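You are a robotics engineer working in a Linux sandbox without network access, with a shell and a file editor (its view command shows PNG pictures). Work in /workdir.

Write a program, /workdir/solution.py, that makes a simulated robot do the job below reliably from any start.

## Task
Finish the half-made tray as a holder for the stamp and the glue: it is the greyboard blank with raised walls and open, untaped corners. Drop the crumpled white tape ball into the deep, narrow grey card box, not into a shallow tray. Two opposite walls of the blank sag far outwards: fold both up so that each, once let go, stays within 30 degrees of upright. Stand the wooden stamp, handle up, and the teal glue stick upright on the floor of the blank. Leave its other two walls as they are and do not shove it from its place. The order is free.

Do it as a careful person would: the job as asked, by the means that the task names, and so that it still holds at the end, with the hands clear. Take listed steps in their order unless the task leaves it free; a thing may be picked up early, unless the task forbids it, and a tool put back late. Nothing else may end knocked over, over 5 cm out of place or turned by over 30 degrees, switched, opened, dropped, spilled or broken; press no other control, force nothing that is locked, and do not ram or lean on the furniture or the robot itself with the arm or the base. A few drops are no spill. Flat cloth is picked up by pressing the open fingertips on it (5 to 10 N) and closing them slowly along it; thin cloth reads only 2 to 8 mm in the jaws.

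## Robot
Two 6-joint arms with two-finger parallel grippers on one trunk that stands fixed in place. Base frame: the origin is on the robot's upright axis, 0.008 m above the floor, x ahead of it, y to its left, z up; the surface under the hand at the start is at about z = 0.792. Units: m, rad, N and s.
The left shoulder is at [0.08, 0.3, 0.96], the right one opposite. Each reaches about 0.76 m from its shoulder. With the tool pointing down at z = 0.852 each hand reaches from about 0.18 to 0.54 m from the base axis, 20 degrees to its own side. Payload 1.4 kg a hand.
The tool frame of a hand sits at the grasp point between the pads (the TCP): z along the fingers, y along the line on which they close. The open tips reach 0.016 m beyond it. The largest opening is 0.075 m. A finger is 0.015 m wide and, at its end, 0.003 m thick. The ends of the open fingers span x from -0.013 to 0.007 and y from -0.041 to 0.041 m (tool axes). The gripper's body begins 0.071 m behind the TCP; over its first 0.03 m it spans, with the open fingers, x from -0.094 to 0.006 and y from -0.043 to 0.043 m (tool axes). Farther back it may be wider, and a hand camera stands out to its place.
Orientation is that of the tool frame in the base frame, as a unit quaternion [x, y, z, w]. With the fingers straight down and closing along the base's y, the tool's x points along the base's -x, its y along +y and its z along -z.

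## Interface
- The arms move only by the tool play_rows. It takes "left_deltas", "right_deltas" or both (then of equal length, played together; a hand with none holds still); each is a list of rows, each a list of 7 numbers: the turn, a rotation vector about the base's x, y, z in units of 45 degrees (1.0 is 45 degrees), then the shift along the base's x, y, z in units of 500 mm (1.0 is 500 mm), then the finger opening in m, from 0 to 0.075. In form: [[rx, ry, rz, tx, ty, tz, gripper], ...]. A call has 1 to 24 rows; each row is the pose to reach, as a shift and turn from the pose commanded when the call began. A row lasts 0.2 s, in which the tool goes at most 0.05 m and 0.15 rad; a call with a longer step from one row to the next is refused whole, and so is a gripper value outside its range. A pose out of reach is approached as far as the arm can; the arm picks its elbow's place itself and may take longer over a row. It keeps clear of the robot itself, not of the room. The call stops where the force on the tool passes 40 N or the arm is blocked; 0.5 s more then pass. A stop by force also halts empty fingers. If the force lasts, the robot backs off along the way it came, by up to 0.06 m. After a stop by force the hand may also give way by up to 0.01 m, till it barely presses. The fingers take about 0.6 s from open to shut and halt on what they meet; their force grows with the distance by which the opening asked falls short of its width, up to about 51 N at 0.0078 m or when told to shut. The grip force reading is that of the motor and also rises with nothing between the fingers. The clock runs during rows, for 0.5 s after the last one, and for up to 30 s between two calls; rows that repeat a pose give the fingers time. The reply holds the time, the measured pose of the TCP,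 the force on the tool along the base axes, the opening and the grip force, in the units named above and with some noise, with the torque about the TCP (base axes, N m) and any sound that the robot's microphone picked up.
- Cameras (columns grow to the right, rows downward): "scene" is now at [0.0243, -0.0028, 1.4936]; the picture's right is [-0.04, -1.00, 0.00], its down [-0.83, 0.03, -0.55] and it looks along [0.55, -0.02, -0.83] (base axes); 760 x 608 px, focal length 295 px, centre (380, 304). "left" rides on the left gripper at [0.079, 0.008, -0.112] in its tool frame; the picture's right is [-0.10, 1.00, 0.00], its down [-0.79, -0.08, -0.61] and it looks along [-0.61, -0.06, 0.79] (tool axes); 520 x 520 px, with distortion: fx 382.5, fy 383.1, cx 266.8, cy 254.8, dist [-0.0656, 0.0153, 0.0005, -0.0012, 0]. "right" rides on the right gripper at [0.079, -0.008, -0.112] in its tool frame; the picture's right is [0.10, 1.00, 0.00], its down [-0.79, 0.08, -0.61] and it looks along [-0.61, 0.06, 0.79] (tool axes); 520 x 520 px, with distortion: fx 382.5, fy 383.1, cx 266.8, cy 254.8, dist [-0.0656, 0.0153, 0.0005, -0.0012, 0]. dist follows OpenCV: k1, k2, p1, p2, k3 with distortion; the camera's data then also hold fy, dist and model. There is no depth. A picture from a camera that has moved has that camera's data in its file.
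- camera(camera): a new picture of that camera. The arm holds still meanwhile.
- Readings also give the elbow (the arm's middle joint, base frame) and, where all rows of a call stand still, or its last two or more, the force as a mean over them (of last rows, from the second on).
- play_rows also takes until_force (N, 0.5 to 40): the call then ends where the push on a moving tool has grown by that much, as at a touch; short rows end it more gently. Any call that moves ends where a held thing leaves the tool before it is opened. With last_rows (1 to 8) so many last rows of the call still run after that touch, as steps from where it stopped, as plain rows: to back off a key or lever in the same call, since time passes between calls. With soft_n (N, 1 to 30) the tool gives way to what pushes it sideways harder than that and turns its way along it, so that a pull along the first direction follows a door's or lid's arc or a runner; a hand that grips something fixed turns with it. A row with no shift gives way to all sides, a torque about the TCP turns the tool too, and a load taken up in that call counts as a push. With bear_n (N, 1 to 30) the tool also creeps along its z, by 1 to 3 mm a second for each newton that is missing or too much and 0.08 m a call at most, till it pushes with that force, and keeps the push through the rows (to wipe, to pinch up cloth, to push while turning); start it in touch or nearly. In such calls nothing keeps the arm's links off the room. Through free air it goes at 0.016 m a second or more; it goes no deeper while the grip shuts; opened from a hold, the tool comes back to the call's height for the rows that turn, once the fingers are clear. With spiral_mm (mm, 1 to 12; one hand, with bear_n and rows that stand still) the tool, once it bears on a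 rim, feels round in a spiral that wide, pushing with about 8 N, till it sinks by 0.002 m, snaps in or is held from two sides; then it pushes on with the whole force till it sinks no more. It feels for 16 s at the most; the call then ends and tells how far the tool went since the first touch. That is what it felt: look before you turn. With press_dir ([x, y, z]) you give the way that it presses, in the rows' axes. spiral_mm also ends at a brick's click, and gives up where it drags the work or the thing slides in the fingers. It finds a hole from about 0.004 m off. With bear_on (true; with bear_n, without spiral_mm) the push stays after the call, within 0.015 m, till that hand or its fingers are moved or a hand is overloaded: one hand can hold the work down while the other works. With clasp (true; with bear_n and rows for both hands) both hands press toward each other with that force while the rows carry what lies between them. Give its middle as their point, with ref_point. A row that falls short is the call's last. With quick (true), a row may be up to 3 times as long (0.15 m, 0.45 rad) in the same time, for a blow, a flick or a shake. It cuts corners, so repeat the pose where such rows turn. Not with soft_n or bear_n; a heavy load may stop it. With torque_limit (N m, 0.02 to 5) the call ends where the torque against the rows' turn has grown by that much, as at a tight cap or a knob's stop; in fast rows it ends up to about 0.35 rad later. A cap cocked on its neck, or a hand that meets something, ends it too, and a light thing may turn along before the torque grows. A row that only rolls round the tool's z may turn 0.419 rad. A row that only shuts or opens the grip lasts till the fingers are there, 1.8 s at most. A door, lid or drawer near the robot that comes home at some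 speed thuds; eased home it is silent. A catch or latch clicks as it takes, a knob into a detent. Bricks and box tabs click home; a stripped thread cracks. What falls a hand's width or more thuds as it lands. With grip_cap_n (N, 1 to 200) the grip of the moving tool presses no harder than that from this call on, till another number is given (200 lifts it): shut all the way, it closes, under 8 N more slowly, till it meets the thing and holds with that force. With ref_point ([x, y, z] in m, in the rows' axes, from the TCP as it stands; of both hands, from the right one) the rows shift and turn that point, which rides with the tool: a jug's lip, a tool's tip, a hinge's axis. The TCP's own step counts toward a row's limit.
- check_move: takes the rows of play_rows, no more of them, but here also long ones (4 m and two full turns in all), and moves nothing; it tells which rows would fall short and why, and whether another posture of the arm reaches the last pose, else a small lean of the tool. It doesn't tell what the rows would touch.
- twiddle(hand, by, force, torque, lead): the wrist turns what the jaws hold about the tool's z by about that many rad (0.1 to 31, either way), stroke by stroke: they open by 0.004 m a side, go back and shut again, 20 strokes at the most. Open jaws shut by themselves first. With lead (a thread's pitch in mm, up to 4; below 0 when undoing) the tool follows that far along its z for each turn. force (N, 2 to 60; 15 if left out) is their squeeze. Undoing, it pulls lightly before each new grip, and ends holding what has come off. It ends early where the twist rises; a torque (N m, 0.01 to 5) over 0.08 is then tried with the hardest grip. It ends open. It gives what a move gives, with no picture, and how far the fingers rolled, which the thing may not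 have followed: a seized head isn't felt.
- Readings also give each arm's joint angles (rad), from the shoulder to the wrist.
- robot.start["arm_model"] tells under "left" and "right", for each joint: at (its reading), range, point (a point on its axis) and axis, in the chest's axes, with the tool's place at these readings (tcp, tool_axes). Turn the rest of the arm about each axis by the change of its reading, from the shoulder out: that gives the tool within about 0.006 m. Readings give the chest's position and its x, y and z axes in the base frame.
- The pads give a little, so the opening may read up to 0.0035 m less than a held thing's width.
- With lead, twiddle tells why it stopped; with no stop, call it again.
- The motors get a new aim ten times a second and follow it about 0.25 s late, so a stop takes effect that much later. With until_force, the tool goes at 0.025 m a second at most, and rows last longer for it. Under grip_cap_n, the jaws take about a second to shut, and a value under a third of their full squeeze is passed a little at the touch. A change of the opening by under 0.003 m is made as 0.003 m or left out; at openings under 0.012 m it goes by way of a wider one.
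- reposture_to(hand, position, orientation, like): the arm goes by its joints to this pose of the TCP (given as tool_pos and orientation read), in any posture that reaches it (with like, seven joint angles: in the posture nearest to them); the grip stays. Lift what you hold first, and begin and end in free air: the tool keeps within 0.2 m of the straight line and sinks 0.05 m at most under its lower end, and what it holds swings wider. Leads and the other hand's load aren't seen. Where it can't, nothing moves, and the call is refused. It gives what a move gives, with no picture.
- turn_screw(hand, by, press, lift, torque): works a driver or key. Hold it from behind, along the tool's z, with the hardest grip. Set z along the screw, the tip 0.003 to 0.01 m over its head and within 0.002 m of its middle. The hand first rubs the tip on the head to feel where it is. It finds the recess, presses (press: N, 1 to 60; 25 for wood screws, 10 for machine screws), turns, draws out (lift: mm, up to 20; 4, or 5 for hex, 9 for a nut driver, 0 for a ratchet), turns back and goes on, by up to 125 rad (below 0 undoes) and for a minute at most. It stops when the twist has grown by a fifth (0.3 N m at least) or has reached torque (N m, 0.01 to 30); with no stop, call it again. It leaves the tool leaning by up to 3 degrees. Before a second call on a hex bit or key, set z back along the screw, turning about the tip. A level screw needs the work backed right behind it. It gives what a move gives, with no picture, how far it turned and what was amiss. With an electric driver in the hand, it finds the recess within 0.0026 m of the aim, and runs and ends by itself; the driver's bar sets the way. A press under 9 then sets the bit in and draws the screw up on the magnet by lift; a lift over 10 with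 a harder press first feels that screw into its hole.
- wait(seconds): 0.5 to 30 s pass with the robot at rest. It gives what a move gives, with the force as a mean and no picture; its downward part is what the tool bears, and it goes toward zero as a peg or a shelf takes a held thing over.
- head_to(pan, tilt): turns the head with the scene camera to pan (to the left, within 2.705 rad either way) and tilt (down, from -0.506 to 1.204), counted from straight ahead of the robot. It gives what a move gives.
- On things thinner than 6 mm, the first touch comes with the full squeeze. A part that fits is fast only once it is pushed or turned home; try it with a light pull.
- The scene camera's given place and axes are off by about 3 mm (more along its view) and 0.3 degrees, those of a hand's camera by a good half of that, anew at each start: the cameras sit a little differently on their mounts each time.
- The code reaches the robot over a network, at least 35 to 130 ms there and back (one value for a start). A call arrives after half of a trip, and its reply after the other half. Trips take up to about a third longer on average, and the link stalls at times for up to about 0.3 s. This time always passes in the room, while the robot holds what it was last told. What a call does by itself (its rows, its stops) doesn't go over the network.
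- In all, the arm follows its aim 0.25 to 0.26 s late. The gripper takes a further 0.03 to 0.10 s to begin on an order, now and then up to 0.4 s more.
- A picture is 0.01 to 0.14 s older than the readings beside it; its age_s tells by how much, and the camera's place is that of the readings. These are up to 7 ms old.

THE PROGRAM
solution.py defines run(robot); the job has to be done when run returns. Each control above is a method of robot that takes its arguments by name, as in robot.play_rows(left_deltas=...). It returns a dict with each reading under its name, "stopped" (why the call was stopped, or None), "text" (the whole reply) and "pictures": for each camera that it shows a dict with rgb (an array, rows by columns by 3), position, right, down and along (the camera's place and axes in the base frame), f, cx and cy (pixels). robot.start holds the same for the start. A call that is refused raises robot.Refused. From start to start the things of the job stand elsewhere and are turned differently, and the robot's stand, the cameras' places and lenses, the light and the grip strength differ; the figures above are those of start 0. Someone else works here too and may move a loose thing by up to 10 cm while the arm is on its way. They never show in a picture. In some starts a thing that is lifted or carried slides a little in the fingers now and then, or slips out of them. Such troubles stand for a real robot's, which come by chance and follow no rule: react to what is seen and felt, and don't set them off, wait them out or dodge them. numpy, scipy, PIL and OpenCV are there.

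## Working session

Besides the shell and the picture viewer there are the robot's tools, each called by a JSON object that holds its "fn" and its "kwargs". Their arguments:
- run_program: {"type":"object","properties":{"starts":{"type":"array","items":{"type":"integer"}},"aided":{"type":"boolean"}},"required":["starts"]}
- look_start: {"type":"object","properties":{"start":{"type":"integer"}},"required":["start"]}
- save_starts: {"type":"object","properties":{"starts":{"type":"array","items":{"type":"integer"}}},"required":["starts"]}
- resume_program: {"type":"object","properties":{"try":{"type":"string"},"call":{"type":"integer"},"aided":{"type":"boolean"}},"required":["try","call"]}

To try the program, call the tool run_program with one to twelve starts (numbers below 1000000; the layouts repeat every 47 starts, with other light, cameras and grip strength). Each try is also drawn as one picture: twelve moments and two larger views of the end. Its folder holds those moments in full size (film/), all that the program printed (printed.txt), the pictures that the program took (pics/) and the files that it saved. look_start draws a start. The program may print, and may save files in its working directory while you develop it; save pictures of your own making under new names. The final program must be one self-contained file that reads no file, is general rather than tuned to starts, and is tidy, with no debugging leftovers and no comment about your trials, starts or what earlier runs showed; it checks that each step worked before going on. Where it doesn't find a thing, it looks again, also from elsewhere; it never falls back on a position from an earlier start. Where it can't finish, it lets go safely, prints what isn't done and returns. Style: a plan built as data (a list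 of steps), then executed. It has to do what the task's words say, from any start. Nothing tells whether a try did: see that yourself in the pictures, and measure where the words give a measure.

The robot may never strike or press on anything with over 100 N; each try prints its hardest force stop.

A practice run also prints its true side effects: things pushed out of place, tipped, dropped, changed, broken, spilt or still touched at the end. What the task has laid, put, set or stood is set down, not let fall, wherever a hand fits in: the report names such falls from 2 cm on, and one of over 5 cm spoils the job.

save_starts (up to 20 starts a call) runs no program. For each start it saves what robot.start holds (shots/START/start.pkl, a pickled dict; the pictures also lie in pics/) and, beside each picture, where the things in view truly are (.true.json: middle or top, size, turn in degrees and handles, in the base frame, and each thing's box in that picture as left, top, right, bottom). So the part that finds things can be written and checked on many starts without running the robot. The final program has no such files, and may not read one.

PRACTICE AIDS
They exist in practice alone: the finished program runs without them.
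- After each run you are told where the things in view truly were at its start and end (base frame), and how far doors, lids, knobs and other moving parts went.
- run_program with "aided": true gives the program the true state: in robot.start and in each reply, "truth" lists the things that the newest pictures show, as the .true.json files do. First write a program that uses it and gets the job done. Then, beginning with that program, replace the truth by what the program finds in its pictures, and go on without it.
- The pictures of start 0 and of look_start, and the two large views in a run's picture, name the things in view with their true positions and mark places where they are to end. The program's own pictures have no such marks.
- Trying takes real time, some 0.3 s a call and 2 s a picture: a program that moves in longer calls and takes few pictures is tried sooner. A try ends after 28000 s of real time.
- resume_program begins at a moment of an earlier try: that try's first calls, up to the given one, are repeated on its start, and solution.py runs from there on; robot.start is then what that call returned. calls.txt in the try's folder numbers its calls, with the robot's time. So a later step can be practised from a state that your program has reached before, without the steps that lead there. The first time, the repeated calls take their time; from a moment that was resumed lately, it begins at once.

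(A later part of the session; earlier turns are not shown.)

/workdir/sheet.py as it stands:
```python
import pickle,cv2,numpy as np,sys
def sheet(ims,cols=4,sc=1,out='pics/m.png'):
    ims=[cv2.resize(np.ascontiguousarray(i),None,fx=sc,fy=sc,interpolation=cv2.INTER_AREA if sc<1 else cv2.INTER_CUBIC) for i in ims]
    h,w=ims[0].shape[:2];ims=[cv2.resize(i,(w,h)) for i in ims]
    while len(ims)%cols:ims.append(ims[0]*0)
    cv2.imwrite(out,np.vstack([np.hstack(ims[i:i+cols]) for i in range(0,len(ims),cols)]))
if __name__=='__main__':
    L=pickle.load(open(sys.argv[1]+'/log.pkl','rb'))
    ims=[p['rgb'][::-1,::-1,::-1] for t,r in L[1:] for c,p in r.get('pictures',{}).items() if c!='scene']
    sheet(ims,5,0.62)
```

```bash
cd /workdir && cat mock.py t_plan.py show.py; cat runs/013_start0/out.txt | cut -c1-220
```

```text
import task
from task import *
from t_hand import truths
import pickle,json,sys,time
class Mock:
    class Refused(Exception):pass
    def __init__(s,n):
        s.start=pickle.load(open(f'shots/{n}/start.pkl','rb'));s.r={k:v for k,v in s.start.items() if k!='pictures'};s.r.update(stopped=None,text='');s.calls=s.rows=0
        s.T=truths({'truth':sum((json.load(open(f'shots/{n}/pics/000_{c}.true.json'))['things'] for c in('scene','left','right')),[])});s.low={}
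        s.T.setdefault('stamp',Stamp().at(s.T['blank'].base(np.array([.05,-.15,0]))))
    def play_rows(s,**kw):
        side='left' if 'left_deltas' in kw else 'right';rows=np.array(kw[side+'_deltas']);assert len(rows)<=24
        p=np.array(s.r[side+'_tool_pos']);R=Rotation.from_quat(s.r[side+'_orientation']).as_matrix()
        P=np.array([pose(p,R)]+[pose(p+r[3:6]*.5,turn(r[:3]*np.pi/4)@R) for r in rows]);d,a=apart(P[1:],P[:-1]);assert d.max()<.05 and a.max()<.15,(d,a)
        w=s.worker;arm=w.arms[side=='right'];g=rows[-1,6];near=None
        for t in w.bench.known():
            if hasattr(t,'hold') and norm(t.base(Z*t.hold)-place(P[-1]))<.02:near=t
        if arm.held or near:g=max(g,(arm.held or near).width)
        pts=carried(P,np.vstack([fingers(g).reshape(-1,3),BODY_SKIN]+([carried(inv(arm.grasp),arm.held.skin())] if arm.held else [])))
        if sys._getframe(3).f_code.co_name in('travel','park'):
          for t in w.bench.known(arm.held):s.low[t.name]=min(s.low.get(t.name,99),round(t.gap(pts)/MM))
          s.low['table']=min(s.low.get('table',99),round((pts[:,2].min()-w.bench.table)/MM))
        s.r.update({side+'_tool_pos':place(P[-1]),side+'_orientation':Rotation.from_matrix(P[-1][:3,:3]).as_quat(),side+'_opening':g});s.calls+=1;s.rows+=len(rows)
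        return s.r
def survey(self,*a,**k):
    if self.bench.blank.p is None:
        for t in self.bench.things:t.adopt(self.robot.T[t.name])
        self.bench.table=self.bench.blank.p[2]
    for t in self.bench.things:t.seen=True
Eyes.survey=survey;Eyes.look=lambda *a,**k:True;Eyes.measure=lambda s,arm:setattr(arm,'measured',True)
_i=Worker.__init__
def init(s,r):_i(s,r);r.worker=s
Worker.__init__=init
if __name__=='__main__':
  for n in map(int,sys.argv[1:]):
    t0=time.time();m=Mock(n);run(m);print(n,'calls',m.calls,'rows',m.rows,m.low,round(time.time()-t0),flush=True)
from plan import *
from t_hand import truths
import pickle,json,sys,time
def desc(T): return f'h{bearing(np.cross(T[:3,1],Z))/DEG:+3.0f}t{np.arccos(-T[2,2])/DEG:2.0f}'+(f'b{np.arcsin(T[2,1])/DEG:+.0f}' if abs(T[2,1])>.01 else '')
def setup(s):
    class R: start=pickle.load(open(f'shots/{s}/start.pkl','rb'))
    T=truths({'truth':sum((json.load(open(f'shots/{s}/pics/000_{c}.true.json'))['things'] for c in('scene','left','right')),[])})
    b=Bench();b.table=T['blank'].p[2]
    for th in b.things:
        if th.name in T:th.adopt(T[th.name])
    return b,[Arm(R,'left'),Arm(R,'right')]
if __name__=='__main__':
  for s in map(int,sys.argv[1:]):
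    b,arms=setup(s);o=f'{s:2d}';t0=time.time()
    def mv(th,tg):
        global o
        if th.p is None or b.box.p is None and th is b.ball:o+=' | ?';return
        tg=tg(th);w=[b.way_to_move(a,th,tg) for a in arms];k=np.argmin([x[0] for x in w]);c,g,t=w[k]
        if g is None:o+=f' | {th.name} NONE';th.p=None;return
        o+=f' | {th.name[:2]} {"LR"[k]} {c:4.1f} {desc(th.pose@g)}>{desc(t@g)}'
        th.pose=t;o+=f' z{((t@g)[2,3]-b.table)/MM:.0f}' if th is b.ball else ''
        if th is b.ball:th.p=None
    mv(b.ball,b.targets_in_box)
    for k in(3,1):
        w=[b.way_to_fold(a,k) for a in arms];i=np.argmin([x[0] for x in w]);o+=f' | {"LR"[i]} {w[i][0]:.1f} {desc(w[i][1])[4:] if w[i][1] is not None else "NONE"}';b.blank.walls[k]=75*DEG
    mv(b.stamp,b.targets_in_blank);mv(b.glue,b.targets_in_blank)
    print(o,round(time.time()-t0),flush=True)
import json,sys,pickle,cv2,numpy as np,glob
from sheet import sheet
d=sys.argv[1];F=pickle.load(open(d+'/finds.pkl','rb'));sel=[int(a) for a in sys.argv[2:]]
ims=[]
for j,f in enumerate(sorted(glob.glob(d+'/pics/*.png'))[3:]):
    n=f.split('/')[-1][:-4];k=([x[0][1] for x in F if x[0][0]==j]+[0])[0];n=f'[{k}] '+n
    if (sel and k not in sel) or (not sel and ('scene' in n)):continue
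    im=cv2.imread(f);J=json.load(open(f[:-3]+'json'));im=cv2.undistort(im,np.array([[J['f'],0,J['cx']],[0,J['fy'],J['cy']],[0,0,1]]),np.array(J['dist'],float)) if 'dist' in J else im;scene='scene' in n;z=1;txt=[n];o=np.zeros(2)
    if scene:
        c=[x[3].mean(0) for x in F if 'scene' in x[0] and x[1]=='blank'][0];z=2;o=np.maximum(c-[150,130],0).astype(int)
        im=cv2.resize(im[o[1]:o[1]+260,o[0]:o[0]+260],(520,520),interpolation=cv2.INTER_CUBIC);o=o-.25
    for p,name,like,px,free in F:
        if p[0]!=j:continue
        txt.append(f'{name} {like:.2f}')
        for u,fr in zip((px-o)*z,free):
            if abs(u).max()<2000:cv2.circle(im,tuple((u*16).astype(int)),10 if scene else 18,(0,0,255) if fr else (255,0,0),-1,cv2.LINE_AA,4)
    if not scene:im=im[::-1,::-1].copy()
    for i,t in enumerate(txt):cv2.putText(im,t,(4,20+20*i),0,.65,(0,255,255),2)
    ims.append(im)
sheet(ims,min(len(ims),4 if len(ims)<=8 else 5),0.8 if len(ims)<=4 else 0.62)
[1]     rows left 4 t 1.4 [406.6 299.3 952.5] open 0.075 0.0 F [4.0, 0.6, 0.6]   true [566. -45. 792.] y-88 t0 
[1] park left
[2]     rows left 8 t 3.5 [231.9 491.3 994.7] open 0.075 0.2 F [-0.4, -0.8, 0.6]   true [566. -45. 792.] y-88 t0 
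[3]     rows right 4 t 4.9 [ 406.3 -303.2  950.4] open 0.075 0.2 F [3.1, 0.0, 0.7]   true [566. -45. 792.] y-88 t0 
[3] park right
[4]     rows right 9 t 7.2 [ 217.7 -502.7  992.2] open 0.075 0.1 F [2.1, -0.4, 1.5]   true [566. -45. 792.] y-88 t0 
[4] survey
[5]   find blank x946 0.58 at [563.5 -40.7 816.8] moved [203.5 439.3   0. ] lean 0 [73. 39. 73. 39.] err [-2.5  4.3  8. ] tilt 0 9.7s
[5]   find box x560 0.61 at [595.3 116.6 830. ] moved [235.3 476.6   0. ] lean 0  err [-4.7  2.6  8. ] tilt 0 7.2s
[5]   find stamp x420 0.57 at [704.5 -81.5 837.5] moved [344.5 278.5   0. ] lean 0  err [-3.5  5.5  8.5] tilt 0 1.5s
[5]   find glue x35 0.53 at [564.8 240.8 848.5] moved [204.8 600.8   0. ] lean 0  err [-1.2  1.8  8.5] tilt 0 0.2s
[5]   find ball x1 0.58 at [563.4 -40.2 823.3] moved [-0.1  0.4  0. ] lean 0  err [-3.6  4.8  8.3] tilt 0 0.0s
[5] pick ball 
[5] choose   move the ball
[5]   chose left
[6]     rows left 18 t 33.8 [487.1 -31.5 936.3] open 0.075 0.1 F [-1.0, 1.2, -0.7]   true [567. -45. 815.] y-86 t0 
[6] measure left
[7]   find blank x1 0.66 at [566.8 -48.  812.9] moved [ 3.3 -7.4 -3.9] lean 0 [72.3 38.3 72.3 38.7] err [ 0.8 -3.   4.1] tilt 0 0.1s
[7]   arm [-0.5  1.2  0.4] [-0.4  1.3 -1.9] table 796.1
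[8]     rows left 4 t 35.3 [500.8  -2.7 934.4] open 0.075 0.0 F [0.9, -1.5, -0.4]   true [567. -45. 815.] y-86 t0 
[8] look left ball
[9]   find blank x13 0.68 at [569.2 -46.  812.9] moved [2.3 2.  0. ] lean 0 [70.4 38.8 72.2 38.3] err [ 3.2 -1.   4.1] tilt 0 0.2s
[9]   find stamp x1 0.62 at [712.4 -88.7 833.6] moved [ 4.1 -6.8  0. ] lean 0  err [ 4.4 -1.7  4.6] tilt 0 0.1s
[9]   find ball x1 0.37 at [567.9 -45.3 819.4] moved [ 1.4 -4.8  0. ] lean 0  err [ 0.9 -0.3  4.4] tilt 0 0.0s
[9]   arm [-0.7  1.3  0.6] [-0.3  1.2 -2. ] table 796.1
[9] choose   move the ball
[9]   chose left
[10]     rows left 4 t 38.3 [533.7 -26.8 860.5] open 0.075 0.1 F [4.8, -2.5, 0.8]   true [567. -45. 815.] y-86 t0 
[10] look left ball
[11]   find blank x13 0.26 at [552.4 -44.4 812.9] moved [-16.7   1.6   0. ] lean 0 [ 77.   41.7  70.5 132.9] err [-13.6   0.6   4.1] tilt 0 0.3s
[11]   find stamp x1 0.57 at [706.8 -89.1 833.6] moved [-5.6 -0.4  0. ] lean 0  err [-1.2 -2.1  4.6] tilt 0 0.1s
[11]   find ball x1 0.27 at [557.6 -40.6 819.4] moved [-10.3   4.7   0. ] lean 0  err [-9.4  4.4  4.4] tilt 0 0.1s
[11]   arm [-0.5  1.3 -0.9] [-0.3  1.4 -2. ] table 796.1
[12]     rows left 3 t 39.9 [559.4 -42.8 822. ] open 0.075 0.2 F [-7.8, 4.4, 1.4]   true [567. -45. 815.] y-86 t0 
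[13]     rows left 1 t 40.7 [556.7 -42.  817.4] open 0.075 0.1 F [-5.2, 4.4, -0.4]   true [567. -45. 815.] y-86 t0 
[14]     rows left 1 t 41.5 [559.4 -41.7 821. ] open 0.075 0.1 F [-1.9, 2.2, -1.2]   true [567. -45. 815.] y-86 t0 
[15]     rows left 2 t 44.5 [561.1 -41.6 823.8] open 0.042 7.7 F [0.0, -0.5, 0.0]   true [568. -42. 815.] y-85 t0 
[16]     rows left 3 t 45.6 [561.4 -42.  869.6] open 0.038 10.1 F [-0.9, 0.4, -2.4]   true [569. -42. 861.] y-85 t0 
[16] put left box 
[16] choose   put the ball down
[16]   chose left
[17]     rows left 11 t 49.2 [544.1 200.7 976.5] open 0.0367 10.6 F [-4.6, 0.5, -1.2]   true [551. 198. 971.] y-70 t15 
[17] look left box
[18]   find box x1 0.67 at [601.5 116.4 826.1] moved [ 3.1 -0.8  0. ] lean 0  err [1.5 2.4 4.1] tilt 0 0.1s
[18]   arm [-0.6  1.3  2.2] [ 0.3  1.1 -2.4] table 796.1
[18] choose   put the ball down
[18]   chose left
[19]     rows left 7 t 51.6 [604.3 115.3 901.7] open 0.0367 9.9 F [-2.9, 2.0, 0.3]   true [613. 116. 896.] y-66 t11 
[19] look left
[20]   find stamp x1 0.64 at [712.4 -93.4 833.6] moved [ 5.6 -4.2  0. ] lean 0  err [ 4.4 -6.4  4.6] tilt 0 0.1s
[20]   arm [-0.7  1.4  3. ] [ 0.5  1.  -2.5] table 796.1
[21]     rows left 3 t 52.9 [600.2 116.  864.9] open 0.0367 10.1 F [0.5, -0.2, 2.0]   true [609. 117. 859.] y-66 t11 
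[22]     rows left 2 t 53.8 [598.6 115.8 850.2] open 0.0367 10.7 F [-3.2, 2.2, 0.6]   true [608. 117. 844.] y-66 t11 
[22] look left
[23]   find box x1 0.57 at [602.1 111.5 826.1] moved [ 0.5 -4.9  0. ] lean 0  err [ 2.1 -2.5  4.1] tilt 0 0.1s
[23]   find stamp x1 0.66 at [715.  -96.8 833.6] moved [ 2.6 -3.4  0. ] lean 0  err [ 7.  -9.8  4.6] tilt 0 0.1s
[23]   arm [-0.8  1.6  1.3] [ 0.7  0.6 -2.7] table 796.1
[24]     rows left 2 t 55.2 [598.7 115.9 849.7] open 0.0636 0.1 F [-1.4, 1.5, 0.7]   true [609. 121. 815.] y-70 t0 
[25]     rows left 4 t 56.6 [566.1 126.5 898.2] open 0.0636 0.0 F [4.9, -1.5, -0.7]   true [609. 121. 815.] y-70 t0 
[25] park left
[26]     rows left 15 t 60.1 [232.5 491.1 990.4] open 0.0636 0.1 F [1.9, 1.7, 0.7]   true [609. 121. 815.] y-70 t0 
[26] survey
[27]   find blank x1 0.63 at [566.7 -40.8 812.9] moved [-2.5  5.2  0. ] lean 0 [70.4 38.8 72.2 38.3] err [0.7 4.2 4.1] tilt 0 0.1s
[27]   find box x1 0.60 at [599.5 117.4 826.1] moved [-2.5  5.8  0. ] lean 0  err [-0.5  3.4  4.1] tilt 0 0.0s
[27]   find stamp x1 0.57 at [708.7 -82.1 833.6] moved [-6.3 14.7  0. ] lean 0  err [0.7 4.9 4.6] tilt 0 0.0s
[27]   find glue x1 0.54 at [568.2 242.3 844.6] moved [0.4 0.1 0. ] lean 0  err [2.2 3.3 4.6] tilt 0 0.0s
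[27]   find ball x1 0.73 at [609.5 124.3 820.1] moved [ 7.5 12.8  0. ] lean 0  err [0.5 3.3 5.1] tilt 0 0.0s
[27] fold 3
[27] choose   fold the wall
[27]   chose right
[28]     rows right 15 t 64.0 [513.  -75.2 938.4] open 0.075 0.0 F [-4.1, -1.4, -0.7]   true [566. -45. 792.] y-88 t0 [39.0, 38.9, 73.2, 73.2, 0.0]
[28] measure right
[29]   find blank x1 0.73 at [566.4 -45.1 812.9] moved [-2.8  1.   0. ] lean 0 [70.9 39.  71.9 38.5] err [ 0.4 -0.1  4.1] tilt 0 0.1s
[29]   arm [ 0.4 -0.2  2.5] [ 1.1 -0.4  0.5] table 796.1
[30]     rows right 3 t 65.3 [502.6 -55.2 938. ] open 0.075 0.1 F [-6.0, -4.2, -1.3]   true [566. -45. 792.] y-88 t0 [39.0, 38.9, 73.2, 73.2, 0.0]
[30] look right blank
[31]   find box x1 0.64 at [600.6 116.5 826.1] moved [-1.4  5.   0. ] lean 0  err [0.6 2.5 4.1] tilt 0 0.1s
[31]   find stamp x1 0.73 at [710.4 -85.9 833.6] moved [-4.6 10.9  0. ] lean 0  err [2.4 1.1 4.6] tilt 0 0.1s
[31]   find ball x1 0.46 at [611.7 124.6 820.1] moved [ 9.7 13.1  0. ] lean 0  err [2.7 3.6 5.1] tilt 0 0.1s
[31]   find blank x13 0.74 at [565.7 -44.3 812.9] moved [-0.7  0.8  0. ] lean 0 [71.5 37.9 71.8 37.1] err [-0.3  0.7  4.1] tilt 0 0.2s
[31]   arm [ 0.6 -0.5  2.8] [ 1.1 -0.5  0.6] table 796.1
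[31] choose   fold the wall
[31]   chose right
[32]     rows right 4 t 67.2 [ 572.4 -111.   857.4] open 0.05 0.0 F [-10.1, -4.1, 0.2]   true [566. -45. 792.] y-88 t0 [39.0, 38.9, 73.2, 73.2, 0.0]
[32] look right blank
[33]   find stamp x1 0.69 at [706.5 -87.9 833.6] moved [-4. -2.  0.] lean 0  err [-1.5 -0.9  4.6] tilt 0 0.1s
[33]   find blank x13 0.53 at [566.8 -45.3 812.9] moved [ 1.1 -1.   0. ] lean 0 [72.3 37.4 71.4 38.6] err [ 0.8 -0.3  4.1] tilt 0 0.2s
[33]   arm [ 0.7 -0.5  3.4] [ 1.  -0.6  0.6] table 796.1
[34]     rows right 2 t 68.8 [ 574.6 -109.8  858.2] open 0.0359 0.1 F [-3.7, -0.7, 0.5]   true [566. -45. 792.] y-88 t0 [39.0, 38.9, 73.2, 73.2, 0.0]
[35]     rows right 2 t 69.7 [ 571.3 -109.9  839.9] open 0.0359 0.0 F [-0.2, -0.1, 1.2]   true [566. -45. 792.] y-88 t0 [39.0, 38.9, 73.2, 73.2, 0.0]
[36]     rows right 4 t 71.1 [ 571.9 -109.8  815.5] open 0.0359 0.1 F [0.4, -0.2, 1.2]   true [566. -45. 792.] y-88 t0 [39.0, 38.9, 73.2, 73.2, 0.0]
[37]     rows right 2 t 72.2 [ 571.7 -109.6  814. ] open 0.0221 0.1 F [-3.2, -0.8, 0.8]   true [566. -44. 792.] y-88 t0 [38.6, 38.9, 73.2, 73.2, 0.0]
[38]     rows right 7 t 74.2 [575.6 -88.4 838.3] open 0.0002 50.8 F [-6.3, -3.5, 1.4]   true [572. -37. 792.] y-87 t0 [87.9, 38.6, 73.4, 73.4, 0.0, -0.1]
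[39]     rows right 2 t 75.1 [575.6 -88.3 838.4] open 0.0002 51.2 F [-4.8, -2.6, 1.2]   true [572. -37. 792.] y-87 t0 [88.0, 38.6, 73.4, 73.4, 0.0, -0.1]
[40]     rows right 3 t 76.3 [576.  -89.4 838.2] open 0.0002 51.2 F [4.2, 3.1, 5.6]   true [572. -37. 792.] y-87 t0 [88.1, 38.6, 73.4, 73.5, 0.0, -0.1]
[41]     rows right 3 t 77.4 [571.1 -98.  830.3] open 0.0283 0.0 F [3.8, 1.8, 0.6]   true [571. -32. 792.] y-87 t0 [74.9, 38.6, 73.5, 73.5, 0.0]
[42]     rows right 3 t 78.6 [571.7 -97.4 861.2] open 0.0283 0.0 F [0.2, 0.5, -2.8]   true [571. -32. 792.] y-87 t0 [74.9, 38.6, 73.5, 73.5, 0.0]
[43]     rows right 5 t 80.2 [500.6 -55.2 931.7] open 0.0748 0.0 F [-1.2, -1.4, 1.5]   true [571. -32. 792.] y-87 t0 [74.9, 38.6, 73.5, 73.5, 0.0]
[43] look right blank
[44]   find box x1 0.64 at [600.9 116.2 826.1] moved [ 0.3 -0.3  0. ] lean 0  err [0.9 2.2 4.1] tilt 0 0.1s
[44]   find stamp x1 0.71 at [709.4 -85.6 833.6] moved [2.9 2.3 0. ] lean 0  err [1.4 1.4 4.6] tilt 0 0.1s
[44]   find ball x1 0.48 at [610.6 124.1 820.1] moved [-1.2 -0.5  0. ] lean 0  err [1.6 3.1 5.1] tilt 0 0.0s
[44]   find blank x13 0.69 at [570.9 -31.5 812.9] moved [ 4.1 13.8  0. ] lean 0 [71.2 37.8 72.4 74.1] err [-0.1  0.5  4.1] tilt 0 0.2s
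[44]   arm [ 0.5 -0.8  3.1] [ 1.2 -0.5  0.5] table 796.1
[44] park right
[45]     rows right 16 t 84.4 [ 218.5 -497.8  997.7] open 0.0748 0.0 F [2.7, -3.4, 2.7]   true [571. -32. 792.] y-87 t0 [74.9, 38.6]
[45] survey
[46]   find blank x1 0.72 at [571.9 -27.6 812.9] moved [0.9 3.9 0. ] lean 0 [71.2 37.8 72.4 74.1] err [0.9 4.4 4.1] tilt 0 0.1s
[46]   find box x1 0.59 at [599.4 117.2 826.1] moved [-1.5  1.   0. ] lean 0  err [-0.6  3.2  4.1] tilt 0 0.0s
[46]   find stamp x1 0.57 at [708.4 -81.9 833.6] moved [-1.   3.7  0. ] lean 0  err [0.4 5.1 4.6] tilt 0 0.0s
[46]   find glue x1 0.54 at [568.  242.3 844.6] moved [0.2 0.1 0. ] lean 0  err [2.  3.3 4.6] tilt 0 0.0s
[46]   find ball x1 0.74 at [610.2 124.7 820.1] moved [-0.4  0.6  0. ] lean 0  err [1.2 3.7 5.1] tilt 0 0.0s
[46] fold 1
[46] choose   fold the wall
[46]   chose left
[47]     rows left 17 t 88.7 [494.5 -23.1 930.1] open 0.0748 0.1 F [-3.2, 3.6, -1.4]   true [571. -32. 792.] y-87 t0 [74.9, 38.6, 73.5, 73.5, 0.0, 0.0, -0.1]
[47] look left blank
[48]   find stamp x1 0.61 at [712.1 -90.1 833.6] moved [ 2.7 -4.5  0. ] lean 0  err [ 4.1 -3.1  4.6] tilt 0 0.1s
[48]   find blank x13 0.72 at [572.8 -33.8 812.9] moved [ 1.9 -2.4  0. ] lean 0 [70.3 37.1 72.6 73.4] err [ 1.8 -1.8  4.1] tilt 0 0.2s
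[48]   arm [-0.9  1.8  0.6] [-0.   1.1 -2.2] table 796.1
[48] choose   fold the wall
[48]   chose left
[49]     rows left 10 t 91.8 [551.2  34.5 849.2] open 0.0506 0.1 F [-6.7, 4.8, -0.4]   true [571. -32. 792.] y-87 t0 [74.9, 38.6, 73.5, 73.5, 0.0, 0.0, -0.1]
[49] look left blank
[50]   find ball x1 0.16 at [629.6 156.5 820.1] moved [19.  32.4  0. ] lean 0  err [20.6 35.5  5.1] tilt 0 0.1s
[50]   find blank x13 0.36 at [533.2 -32.7 812.9] moved [-39.6   1.1   0. ] lean 0 [ 31.7  40.8 104.3 126.6] err [-37.8  -0.7   4.1] tilt 0 0.3s
[50] TROUBLE the blank is not where it was
[50] park left
[51]     rows left 21 t 97.1 [232.9 489.7 992.3] open 0.0506 0.1 F [1.0, -1.0, 1.4]   true [571. -32. 792.] y-87 t0 [74.9, 38.6]
[51] survey
[52]   find blank x1 0.72 at [571.6 -27.5 812.9] moved [-1.2  6.3  0. ] lean 0 [70.3 37.1 72.6 73.4] err [0.6 4.5 4.1] tilt 0 0.1s
[52]   find box x1 0.60 at [599.4 117.2 826.1] moved [-1.5  1.   0. ] lean 0  err [-0.6  3.2  4.1] tilt 0 0.0s
[52]   find stamp x1 0.56 at [708.6 -82.  833.6] moved [-3.5  8.   0. ] lean 0  err [0.6 5.  4.6] tilt 0 0.0s
[52]   find glue x1 0.55 at [568.  242.3 844.6] moved [0.2 0.1 0. ] lean 0  err [2.  3.3 4.6] tilt 0 0.0s
[52]   find ball x1 0.74 at [610.1 124.6 820.1] moved [-0.4  0.4  0. ] lean 0  err [1.1 3.6 5.1] tilt 0 0.0s
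[52] fold 1
[52] choose   fold the wall
[52]   chose left
[53]     rows left 18 t 101.6 [496.5 -27.2 927.7] open 0.0748 0.1 F [-9.1, 7.9, -1.7]   true [571. -32. 792.] y-87 t0 [74.9, 38.6, 73.5, 73.5, 0.0, 0.0, -0.1]
[53] look left blank
[54]   find stamp x1 0.64 at [711.  -89.8 833.6] moved [-1.1  0.3  0. ] lean 0  err [ 3.  -2.8  4.6] tilt 0 0.1s
[54]   find blank x13 0.74 at [571.9 -33.1 812.9] moved [-0.9  0.8  0. ] lean 0 [68.  38.7 72.9 73.5] err [ 0.9 -1.1  4.1] tilt 0 0.2s
[54]   arm [-0.9  1.7  0.5] [-0.5  1.2 -1.8] table 796.1
[54] choose   fold the wall
[54]   chose left
[55]     rows left 8 t 104.2 [540.9  33.6 850.2] open 0.0506 0.0 F [-8.8, 5.7, -1.3]   true [571. -32. 792.] y-87 t0 [74.9, 38.6, 73.5, 73.5, 0.0, 0.0, -0.1]
[55] look left blank
[56]   find ball x1 0.17 at [614.6 147.8 820.1] moved [ 4.  23.7  0. ] lean 0  err [ 5.6 26.8  5.1] tilt 0 0.1s
[56]   find blank x13 0.75 at [572.4 -31.6 812.9] moved [0.4 1.4 0. ] lean 0 [71.9 38.  73.2 73.4] err [1.4 0.4 4.1] tilt 0 0.3s
[56]   arm [-0.9  1.7  1.2] [-0.4  1.4 -1.8] table 796.1
[57]     rows left 2 t 105.8 [542.6  32.6 851.1] open 0.0357 0.0 F [-0.4, 0.1, 0.3]   true [571. -32. 792.] y-87 t0 [74.9, 38.6, 73.5, 73.5, 0.0, 0.0, -0.1]
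[58]     rows left 1 t 106.5 [542.5  30.7 839.8] open 0.0357 0.0 F [0.7, -0.3, 2.2]   true [571. -32. 792.] y-87 t0 [74.9, 38.6, 73.5, 73.5, 0.0, 0.0, -0.1]
[59]     rows left 4 t 107.9 [542.3  30.9 815.8] open 0.0357 0.0 F [-0.5, -0.1, 1.7]   true [571. -32. 792.] y-87 t0 [74.9, 38.6, 73.5, 73.5, 0.0, 0.0, -0.1]
[60]     rows left 2 t 109.0 [543.3  30.5 816.8] open 0.0216 0.9 F [-1.4, 1.8, 1.8]   true [570. -27. 792.] y-88 t0 [74.6, 43.1, 73.5, 73.5, 0.0, 0.0, -0.1]
[61]     rows left 7 t 111.0 [542.1  15.  830.3] open 0.0006 50.6 F [-6.8, 7.2, 1.0]   true [570. -28. 795.] y-87 t2 [73.9, 87.5, 73.4, 73.7, 0.0, 0.0, -0.1]
[62]     rows left 2 t 111.9 [542.1  15.  830.4] open 0.0006 51.4 F [-5.0, 4.3, -0.8]   true [570. -28. 795.] y-87 t2 [73.9, 87.4, 73.4, 73.7, 0.0, 0.0, -0.1]
[63]     rows left 1 t 112.7 [542.4  15.7 830.3] open 0.0006 50.6 F [-2.9, 4.1, -0.2]   true [570. -28. 795.] y-87 t2 [73.9, 87.6, 73.4, 73.7, 0.0, 0.0, -0.1]
[64]     rows left 1 t 113.4 [540.3  20.6 824.4] open 0.0275 0.1 F [8.6, -6.7, -0.8]   true [570. -29. 792.] y-87 t0 [73.9, 76.6, 73.3, 73.7, 0.0, 0.0, -0.1]
[65]     rows left 3 t 114.6 [541.5  19.8 862.6] open 0.0275 0.1 F [-4.5, 3.5, -2.7]   true [570. -29. 792.] y-87 t0 [73.9, 76.6, 73.3, 73.7, 0.0, 0.0, -0.1]
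[66]     rows left 4 t 115.9 [498.4 -20.5 933.4] open 0.075 0.0 F [-3.3, 2.9, -0.2]   true [570. -29. 792.] y-87 t0 [73.9, 76.6, 73.3, 73.7, 0.0, 0.0, -0.1]
[66] look left blank
[67]   find stamp x1 0.65 at [710.1 -89.8 833.6] moved [-0.9 -0.1  0. ] lean 0  err [ 2.1 -2.8  4.6] tilt 0 0.1s
[67]   find blank x13 0.74 at [570.8 -31.6 812.9] moved [-1.6  0.   0. ] lean 0 [69.2 75.9 72.6 72.5] err [ 0.8 -2.6  4.1] tilt 0 0.2s
[67]   arm [-0.8  1.7  1.2] [-0.5  1.1 -1.8] table 796.1
[67] park left
[68]     rows left 17 t 120.3 [230.3 489.2 998.2] open 0.075 0.1 F [4.9, 2.4, 3.1]   true [570. -29. 792.] y-87 t0 [73.9, 76.6]
[68] survey
[69]   find blank x1 0.70 at [569.8 -24.8 812.9] moved [-1.   6.8  0. ] lean 0 [69.2 75.9 72.6 72.5] err [-0.2  4.2  4.1] tilt 0 0.1s
[69]   find box x1 0.60 at [599.5 117.2 826.1] moved [-1.5  1.   0. ] lean 0  err [-0.5  3.2  4.1] tilt 0 0.0s
[69]   find stamp x1 0.56 at [708.7 -82.  833.6] moved [-1.4  7.8  0. ] lean 0  err [0.7 5.  4.6] tilt 0 0.0s
[69]   find glue x1 0.55 at [568.2 242.3 844.6] moved [0.4 0.1 0. ] lean 0  err [2.2 3.3 4.6] tilt 0 0.0s
[69]   find ball x1 0.72 at [610.2 124.5 820.1] moved [-0.4  0.4  0. ] lean 0  err [1.2 3.5 5.1] tilt 0 0.0s
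[69] pick stamp 
[69] choose   move the stamp
[69]   chose right
[70]     rows right 16 t 124.8 [ 621.1 -119.9  931.4] open 0.0748 0.1 F [-12.2, -3.1, -2.8]   true [708. -87. 829.] y-135 t0 
[70] look right stamp
[71]   find stamp x1 0.73 at [709.4 -87.7 833.6] moved [-0.7  2.2  0. ] lean 0  err [ 1.4 -0.7  4.6] tilt 0 0.1s
[71]   arm [ 0.5 -0.9  3.1] [ 1.2 -0.6  0.5] table 796.1
[71] choose   move the stamp
[71]   chose right
[72]     rows right 3 t 126.5 [ 660.1 -105.5  886. ] open 0.0676 0.1 F [1.4, 1.4, 2.8]   true [708. -87. 829.] y-135 t0 
[72] look right stamp
[73]   find stamp x1 0.74 at [706.6 -89.8 833.6] moved [-2.8 -2.2  0. ] lean 0  err [-1.4 -2.8  4.6] tilt 0 0.2s
[73]   arm [ 0.6 -0.8  3.5] [ 1.3 -0.7  0.4] table 796.1
[74]     rows right 4 t 128.0 [705.  -88.9 854.1] open 0.0676 0.0 F [-12.6, -4.5, 0.8]   true [708. -87. 829.] y-135 t0 
[75]     rows right 2 t 130.8 [705.2 -89.1 853.6] open 0.0277 21.7 F [-5.2, -2.1, 1.7]   true [709. -88. 830.] y-135 t3 
[76]     rows right 4 t 132.1 [705.1 -90.1 895.4] open 0.0277 22.8 F [4.6, 2.1, -2.3]   true [708. -88. 870.] y-135 t3 
[76] put right blank 
[76] choose   put the stamp down
[76]   chose right
[77]     rows right 10 t 134.9 [494.  -31.1 924.3] open 0.0277 22.4 F [-4.3, -4.5, 0.2]   true [489. -31. 901.] y-155 t26 
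[77] look right blank
[78]   find stamp x1 0.61 at [489.6 -29.9 903.4] moved [ 4.4  2.1 -2.8] lean 26  err [0.6 1.1 3.4] tilt 26 0.2s
[78]   find box x1 0.67 at [600.9 115.8 826.1] moved [ 0.  -0.4  0. ] lean 0  err [0.9 1.8 4.1] tilt 0 0.1s
[78]   find ball x1 0.50 at [609.1 122.2 820.1] moved [-1.5 -1.9  0. ] lean 0  err [0.1 1.2 5.1] tilt 0 0.0s
[78]   find blank x13 0.76 at [569.5 -28.3 812.9] moved [-1.3  3.3  0. ] lean 0 [69.9 76.  70.4 72.8] err [-0.5  0.7  4.1] tilt 0 0.1s
[78]   arm [ 0.6 -0.9  3.9] [ 1.  -0.6  0.7] table 796.1
[78] choose   put the stamp down
[78]   chose right
[79]     rows right 8 t 137.8 [562.1 -50.7 898.8] open 0.0277 22.5 F [-1.9, -3.8, 0.4]   true [567. -54. 876.] y-176 t1 
[79] look right
[80]   find stamp x1 0.60 at [569.7 -53.3 878.2] moved [ 1.1 -0.4 -0.3] lean 1  err [2.7 0.7 2.2] tilt 1 0.2s
[80]   arm [ 0.6 -0.9  3.9] [ 1.  -0.6  0.7] table 796.1
[81]     rows right 2 t 139.0 [561.2 -50.3 865.2] open 0.0277 22.9 F [-3.8, -2.6, 1.2]   true [565. -51. 842.] y-175 t1 
[82]     rows right 2 t 139.9 [561.  -51.5 853.9] open 0.0277 22.3 F [-1.7, -0.1, 2.4]   true [565. -52. 831.] y-175 t1 
[82] look right
[83]   find stamp x1 0.45 at [564.7 -52.6 834. ] moved [-3.7  1.   0.8] lean 0  err [-0.3 -0.6  3. ] tilt 1 0.2s
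[83]   arm [ 0.6 -0.9  3.9] [ 1.  -0.6  0.7] table 796.1
[84]     rows right 2 t 141.3 [561.2 -51.6 853.8] open 0.0458 0.0 F [-0.8, 0.5, 1.7]   true [564. -52. 831.] y-175 t0 
[85]     rows right 4 t 142.6 [512.1 -32.8 883.2] open 0.0458 0.1 F [3.3, 2.3, -0.8]   true [564. -52. 831.] y-175 t0 
[86]     rows right 4 t 144.0 [485.6 -35.6 942. ] open 0.0748 0.1 F [2.1, 2.6, -1.7]   true [564. -52. 831.] y-175 t0 
[86] look right stamp
[87]   find blank x13 0.69 at [569.4 -32.  812.9] moved [-0.1 -3.6  0. ] lean 0 [69.6 75.6 74.  74.4] err [-0.6 -3.   4.1] tilt 0 0.2s
[87]   find stamp x1 0.77 at [564.6 -54.3 834.9] moved [-6.2 -2.   0. ] lean 0  err [ 0.6 -2.3  3.9] tilt 0 0.0s
[87]   arm [ 0.7 -0.7  2.4] [ 1.2 -0.9  0.4] table 796.1
[87] park right
[88]     rows right 16 t 148.1 [ 217.9 -499.6  996.6] open 0.0748 0.0 F [3.0, -0.8, 1.6]   true [564. -52. 831.] y-175 t0 
[88] survey
[89]   find blank x1 0.50 at [552.1 -26.5 812.9] moved [-17.3   5.5   0. ] lean 0 [69.6 75.6 74.  74.4] err [-17.9   2.5   4.1] tilt 0 0.1s
[89]   find box x1 0.61 at [599.5 117.3 826.1] moved [-1.5  1.5  0. ] lean 0  err [-0.5  3.3  4.1] tilt 0 0.0s
[89]   find stamp x1 0.64 at [565.  -47.4 834.9] moved [0.4 6.8 0. ] lean 0  err [1.  4.6 3.9] tilt 0 0.0s
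[89]   find glue x1 0.54 at [568.1 242.3 844.6] moved [0.3 0.2 0. ] lean 0  err [2.1 3.3 4.6] tilt 0 0.0s
[89]   find ball x1 0.73 at [610.1 124.7 820.1] moved [1.  2.5 0. ] lean 0  err [1.1 3.7 5.1] tilt 0 0.0s
[89] pick glue 
[89] choose   move the glue
[89]   chose left
[90]     rows left 11 t 151.6 [509.3 216.2 966.3] open 0.075 0.0 F [-7.3, 2.7, -3.2]   true [566. 239. 840.] y-166 t0 
[90] look left glue
[91]   find ball x1 0.68 at [601.6 124.1 820.1] moved [-7.5  1.9  0. ] lean 0  err [-7.4  3.1  5.1] tilt 0 0.1s
[91]   find glue x1 0.73 at [563.5 239.3 844.6] moved [-4.3 -2.9  0. ] lean 0  err [-2.5  0.3  4.6] tilt 0 0.1s
[91]   arm [-0.7  1.8 -0.3] [-0.2  0.9 -2. ] table 796.1
[91] choose   move the glue
[91]   chose left
[92]     rows left 2 t 153.3 [531.5 223.9 911.5] open 0.064 0.0 F [6.1, -1.1, 1.2]   true [566. 239. 840.] y-166 t0 
[92] look left glue
[93]   find glue x1 0.70 at [562.5 237.8 844.6] moved [-1.  -1.6  0. ] lean 0  err [-3.5 -1.2  4.6] tilt 0 0.1s
[93]   arm [-0.7  1.8 -0.4] [-0.2  0.9 -2. ] table 796.1
[94]     rows left 4 t 154.8 [565.7 237.2 865.7] open 0.064 0.0 F [-8.3, 1.4, -0.1]   true [566. 239. 840.] y-166 t0 
[95]     rows left 1 t 155.6 [563.9 235.4 864.1] open 0.064 0.1 F [4.8, -1.0, -0.6]   true [566. 239. 840.] y-166 t0 
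[96]     rows left 1 t 156.3 [562.1 237.  862.9] open 0.064 0.0 F [4.3, -1.4, 0.1]   true [566. 239. 840.] y-166 t0 
[97]     rows left 2 t 159.9 [561.  237.5 863.1] open 0.0241 15.2 F [2.9, -1.1, -0.4]   true [565. 240. 840.] y-164 t1 
[98]     rows left 3 t 161.0 [558.4 237.8 908.9] open 0.0241 15.3 F [-0.8, 1.5, -3.1]   true [562. 241. 885.] y-164 t1 
[98] put left blank 
[98] choose   put the glue down
[98]   chose left
[99]     rows left 18 t 165.4 [530.5  35.6 927.3] open 0.0241 15.2 F [-7.0, 3.7, -1.8]   true [531.  38. 904.] y116 t5 
[99] look left blank
[100]   find glue x1 0.64 at [531.4  36.9 906.9] moved [ 1.7 -0.6 -1.9] lean 6  err [ 0.4 -1.1  2.9] tilt 5 0.2s
[100]   find blank x13 0.74 at [572.1 -33.9 812.9] moved [ 2.7 -1.9  0. ] lean 0 [71.2 76.2 72.4 75.9] err [ 2.1 -4.9  4.1] tilt 0 0.2s
[100]   arm [-0.8  1.8  1.7] [ 0.2  1.  -2.2] table 796.1
[100] choose   put the glue down
[100]   chose left
[101]     rows left 5 t 167.5 [547.7  -6.9 912.7] open 0.0241 15.2 F [-6.0, 2.7, -0.6]   true [549.  -6. 889.] y110 t1 
[101] look left
[102]   find glue x1 0.69 at [549.2  -7.7 894.3] moved [ 0.  -0.1 -0.2] lean 1  err [ 0.2 -1.7  5.3] tilt 1 0.1s
[102]   find stamp x1 0.02 at [541.6 -47.1 834.9] moved [-22.9   7.2   0. ] lean 0  err [-22.4   4.9   3.9] tilt 0 0.1s
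[102]   arm [-0.8  1.8  1.7] [ 0.2  1.  -2.2] table 796.1
[103]     rows left 3 t 169.3 [548.6  -7.2 874.4] open 0.0241 14.6 F [5.7, -3.2, 1.6]   true [548.  -9. 851.] y109 t1 
[104]     rows left 2 t 170.2 [548.5  -9.5 864.1] open 0.0241 14.7 F [-3.8, 1.2, 2.4]   true [549. -10. 842.] y109 t1 
[104] look left
[105]   find glue x1 0.48 at [548.2 -10.3 846.2] moved [-1.8  0.3  0.5] lean 4  err [-0.8 -0.3  4.2] tilt 1 0.1s
[105]   find blank x13 0.66 at [571.5 -33.5 812.9] moved [-0.5  0.4  0. ] lean 0 [71.2 76.3 73.  72.7] err [ 1.5 -4.5  4.1] tilt 0 0.2s
[105]   find stamp x1 -0.01 at [540.  -34.5 834.9] moved [-24.6  19.8   0. ] lean 0  err [-24.   17.5   4.9] tilt 0 0.0s
[105]   arm [-0.8  1.8  1.6] [ 0.6  1.1 -2.6] table 796.1
[106]     rows left 2 t 171.8 [547.1 -10.1 862.7] open 0.042 0.1 F [0.6, 0.3, 0.0]   true [548. -10. 842.] y109 t0 
[107]     rows left 4 t 173.1 [532.2  28.6 905.1] open 0.042 0.0 F [7.0, -2.6, 0.1]   true [548. -10. 842.] y109 t0 
[108]     rows left 5 t 174.7 [510.4  39.2 970.7] open 0.075 0.0 F [-10.9, 5.4, -3.8]   true [548. -10. 842.] y109 t0 
[108] look left glue
[109]   find blank x13 0.61 at [572.  -34.5 812.9] moved [ 0.5 -1.   0. ] lean 0 [71.6 75.7 71.4 67.3] err [ 2.  -5.5  4.1] tilt 0 0.2s
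[109]   find stamp x1 0.25 at [565.8 -57.3 834.9] moved [ 1.2 -3.1  0. ] lean 0  err [ 1.8 -5.3  3.9] tilt 0 0.0s
[109]   find glue x1 0.69 at [547.5 -12.  845.9] moved [-2.9 -1.4  0. ] lean 0  err [-0.5 -2.   3.9] tilt 0 0.1s
[109]   arm [-0.7  1.9 -0.2] [ 0.8  0.9 -2.7] table 796.1
[109] park left
[110]     rows left 16 t 178.8 [230.  490.8 993.5] open 0.075 0.1 F [1.9, 1.3, 0.5]   true [548. -10. 842.] y109 t0 
[110] survey
[111]   find blank x1 0.45 at [569.6 -22.3 812.9] moved [-2.5 12.2  0. ] lean 0 [71.6 75.7 71.4 67.3] err [-0.4  6.7  4.1] tilt 0 0.1s
[111]   find box x1 0.60 at [599.5 117.2 826.1] moved [-1.4  1.4  0. ] lean 0  err [-0.5  3.2  4.1] tilt 0 0.0s
[111]   find stamp x1 0.60 at [565.2 -47.4 834.9] moved [0.7 6.9 0. ] lean 0  err [1.2 4.6 3.9] tilt 0 0.0s
[111]   find glue x1 0.41 at [549.2  -6.6 845.9] moved [1.8 5.4 0. ] lean 0  err [1.2 3.4 3.9] tilt 0 0.0s
[111]   find ball x1 0.69 at [609.6 124.5 820.1] moved [8.  0.4 0. ] lean 0  err [0.6 3.5 5.1] tilt 0 0.0s
[111] cpu 36.089939499
```

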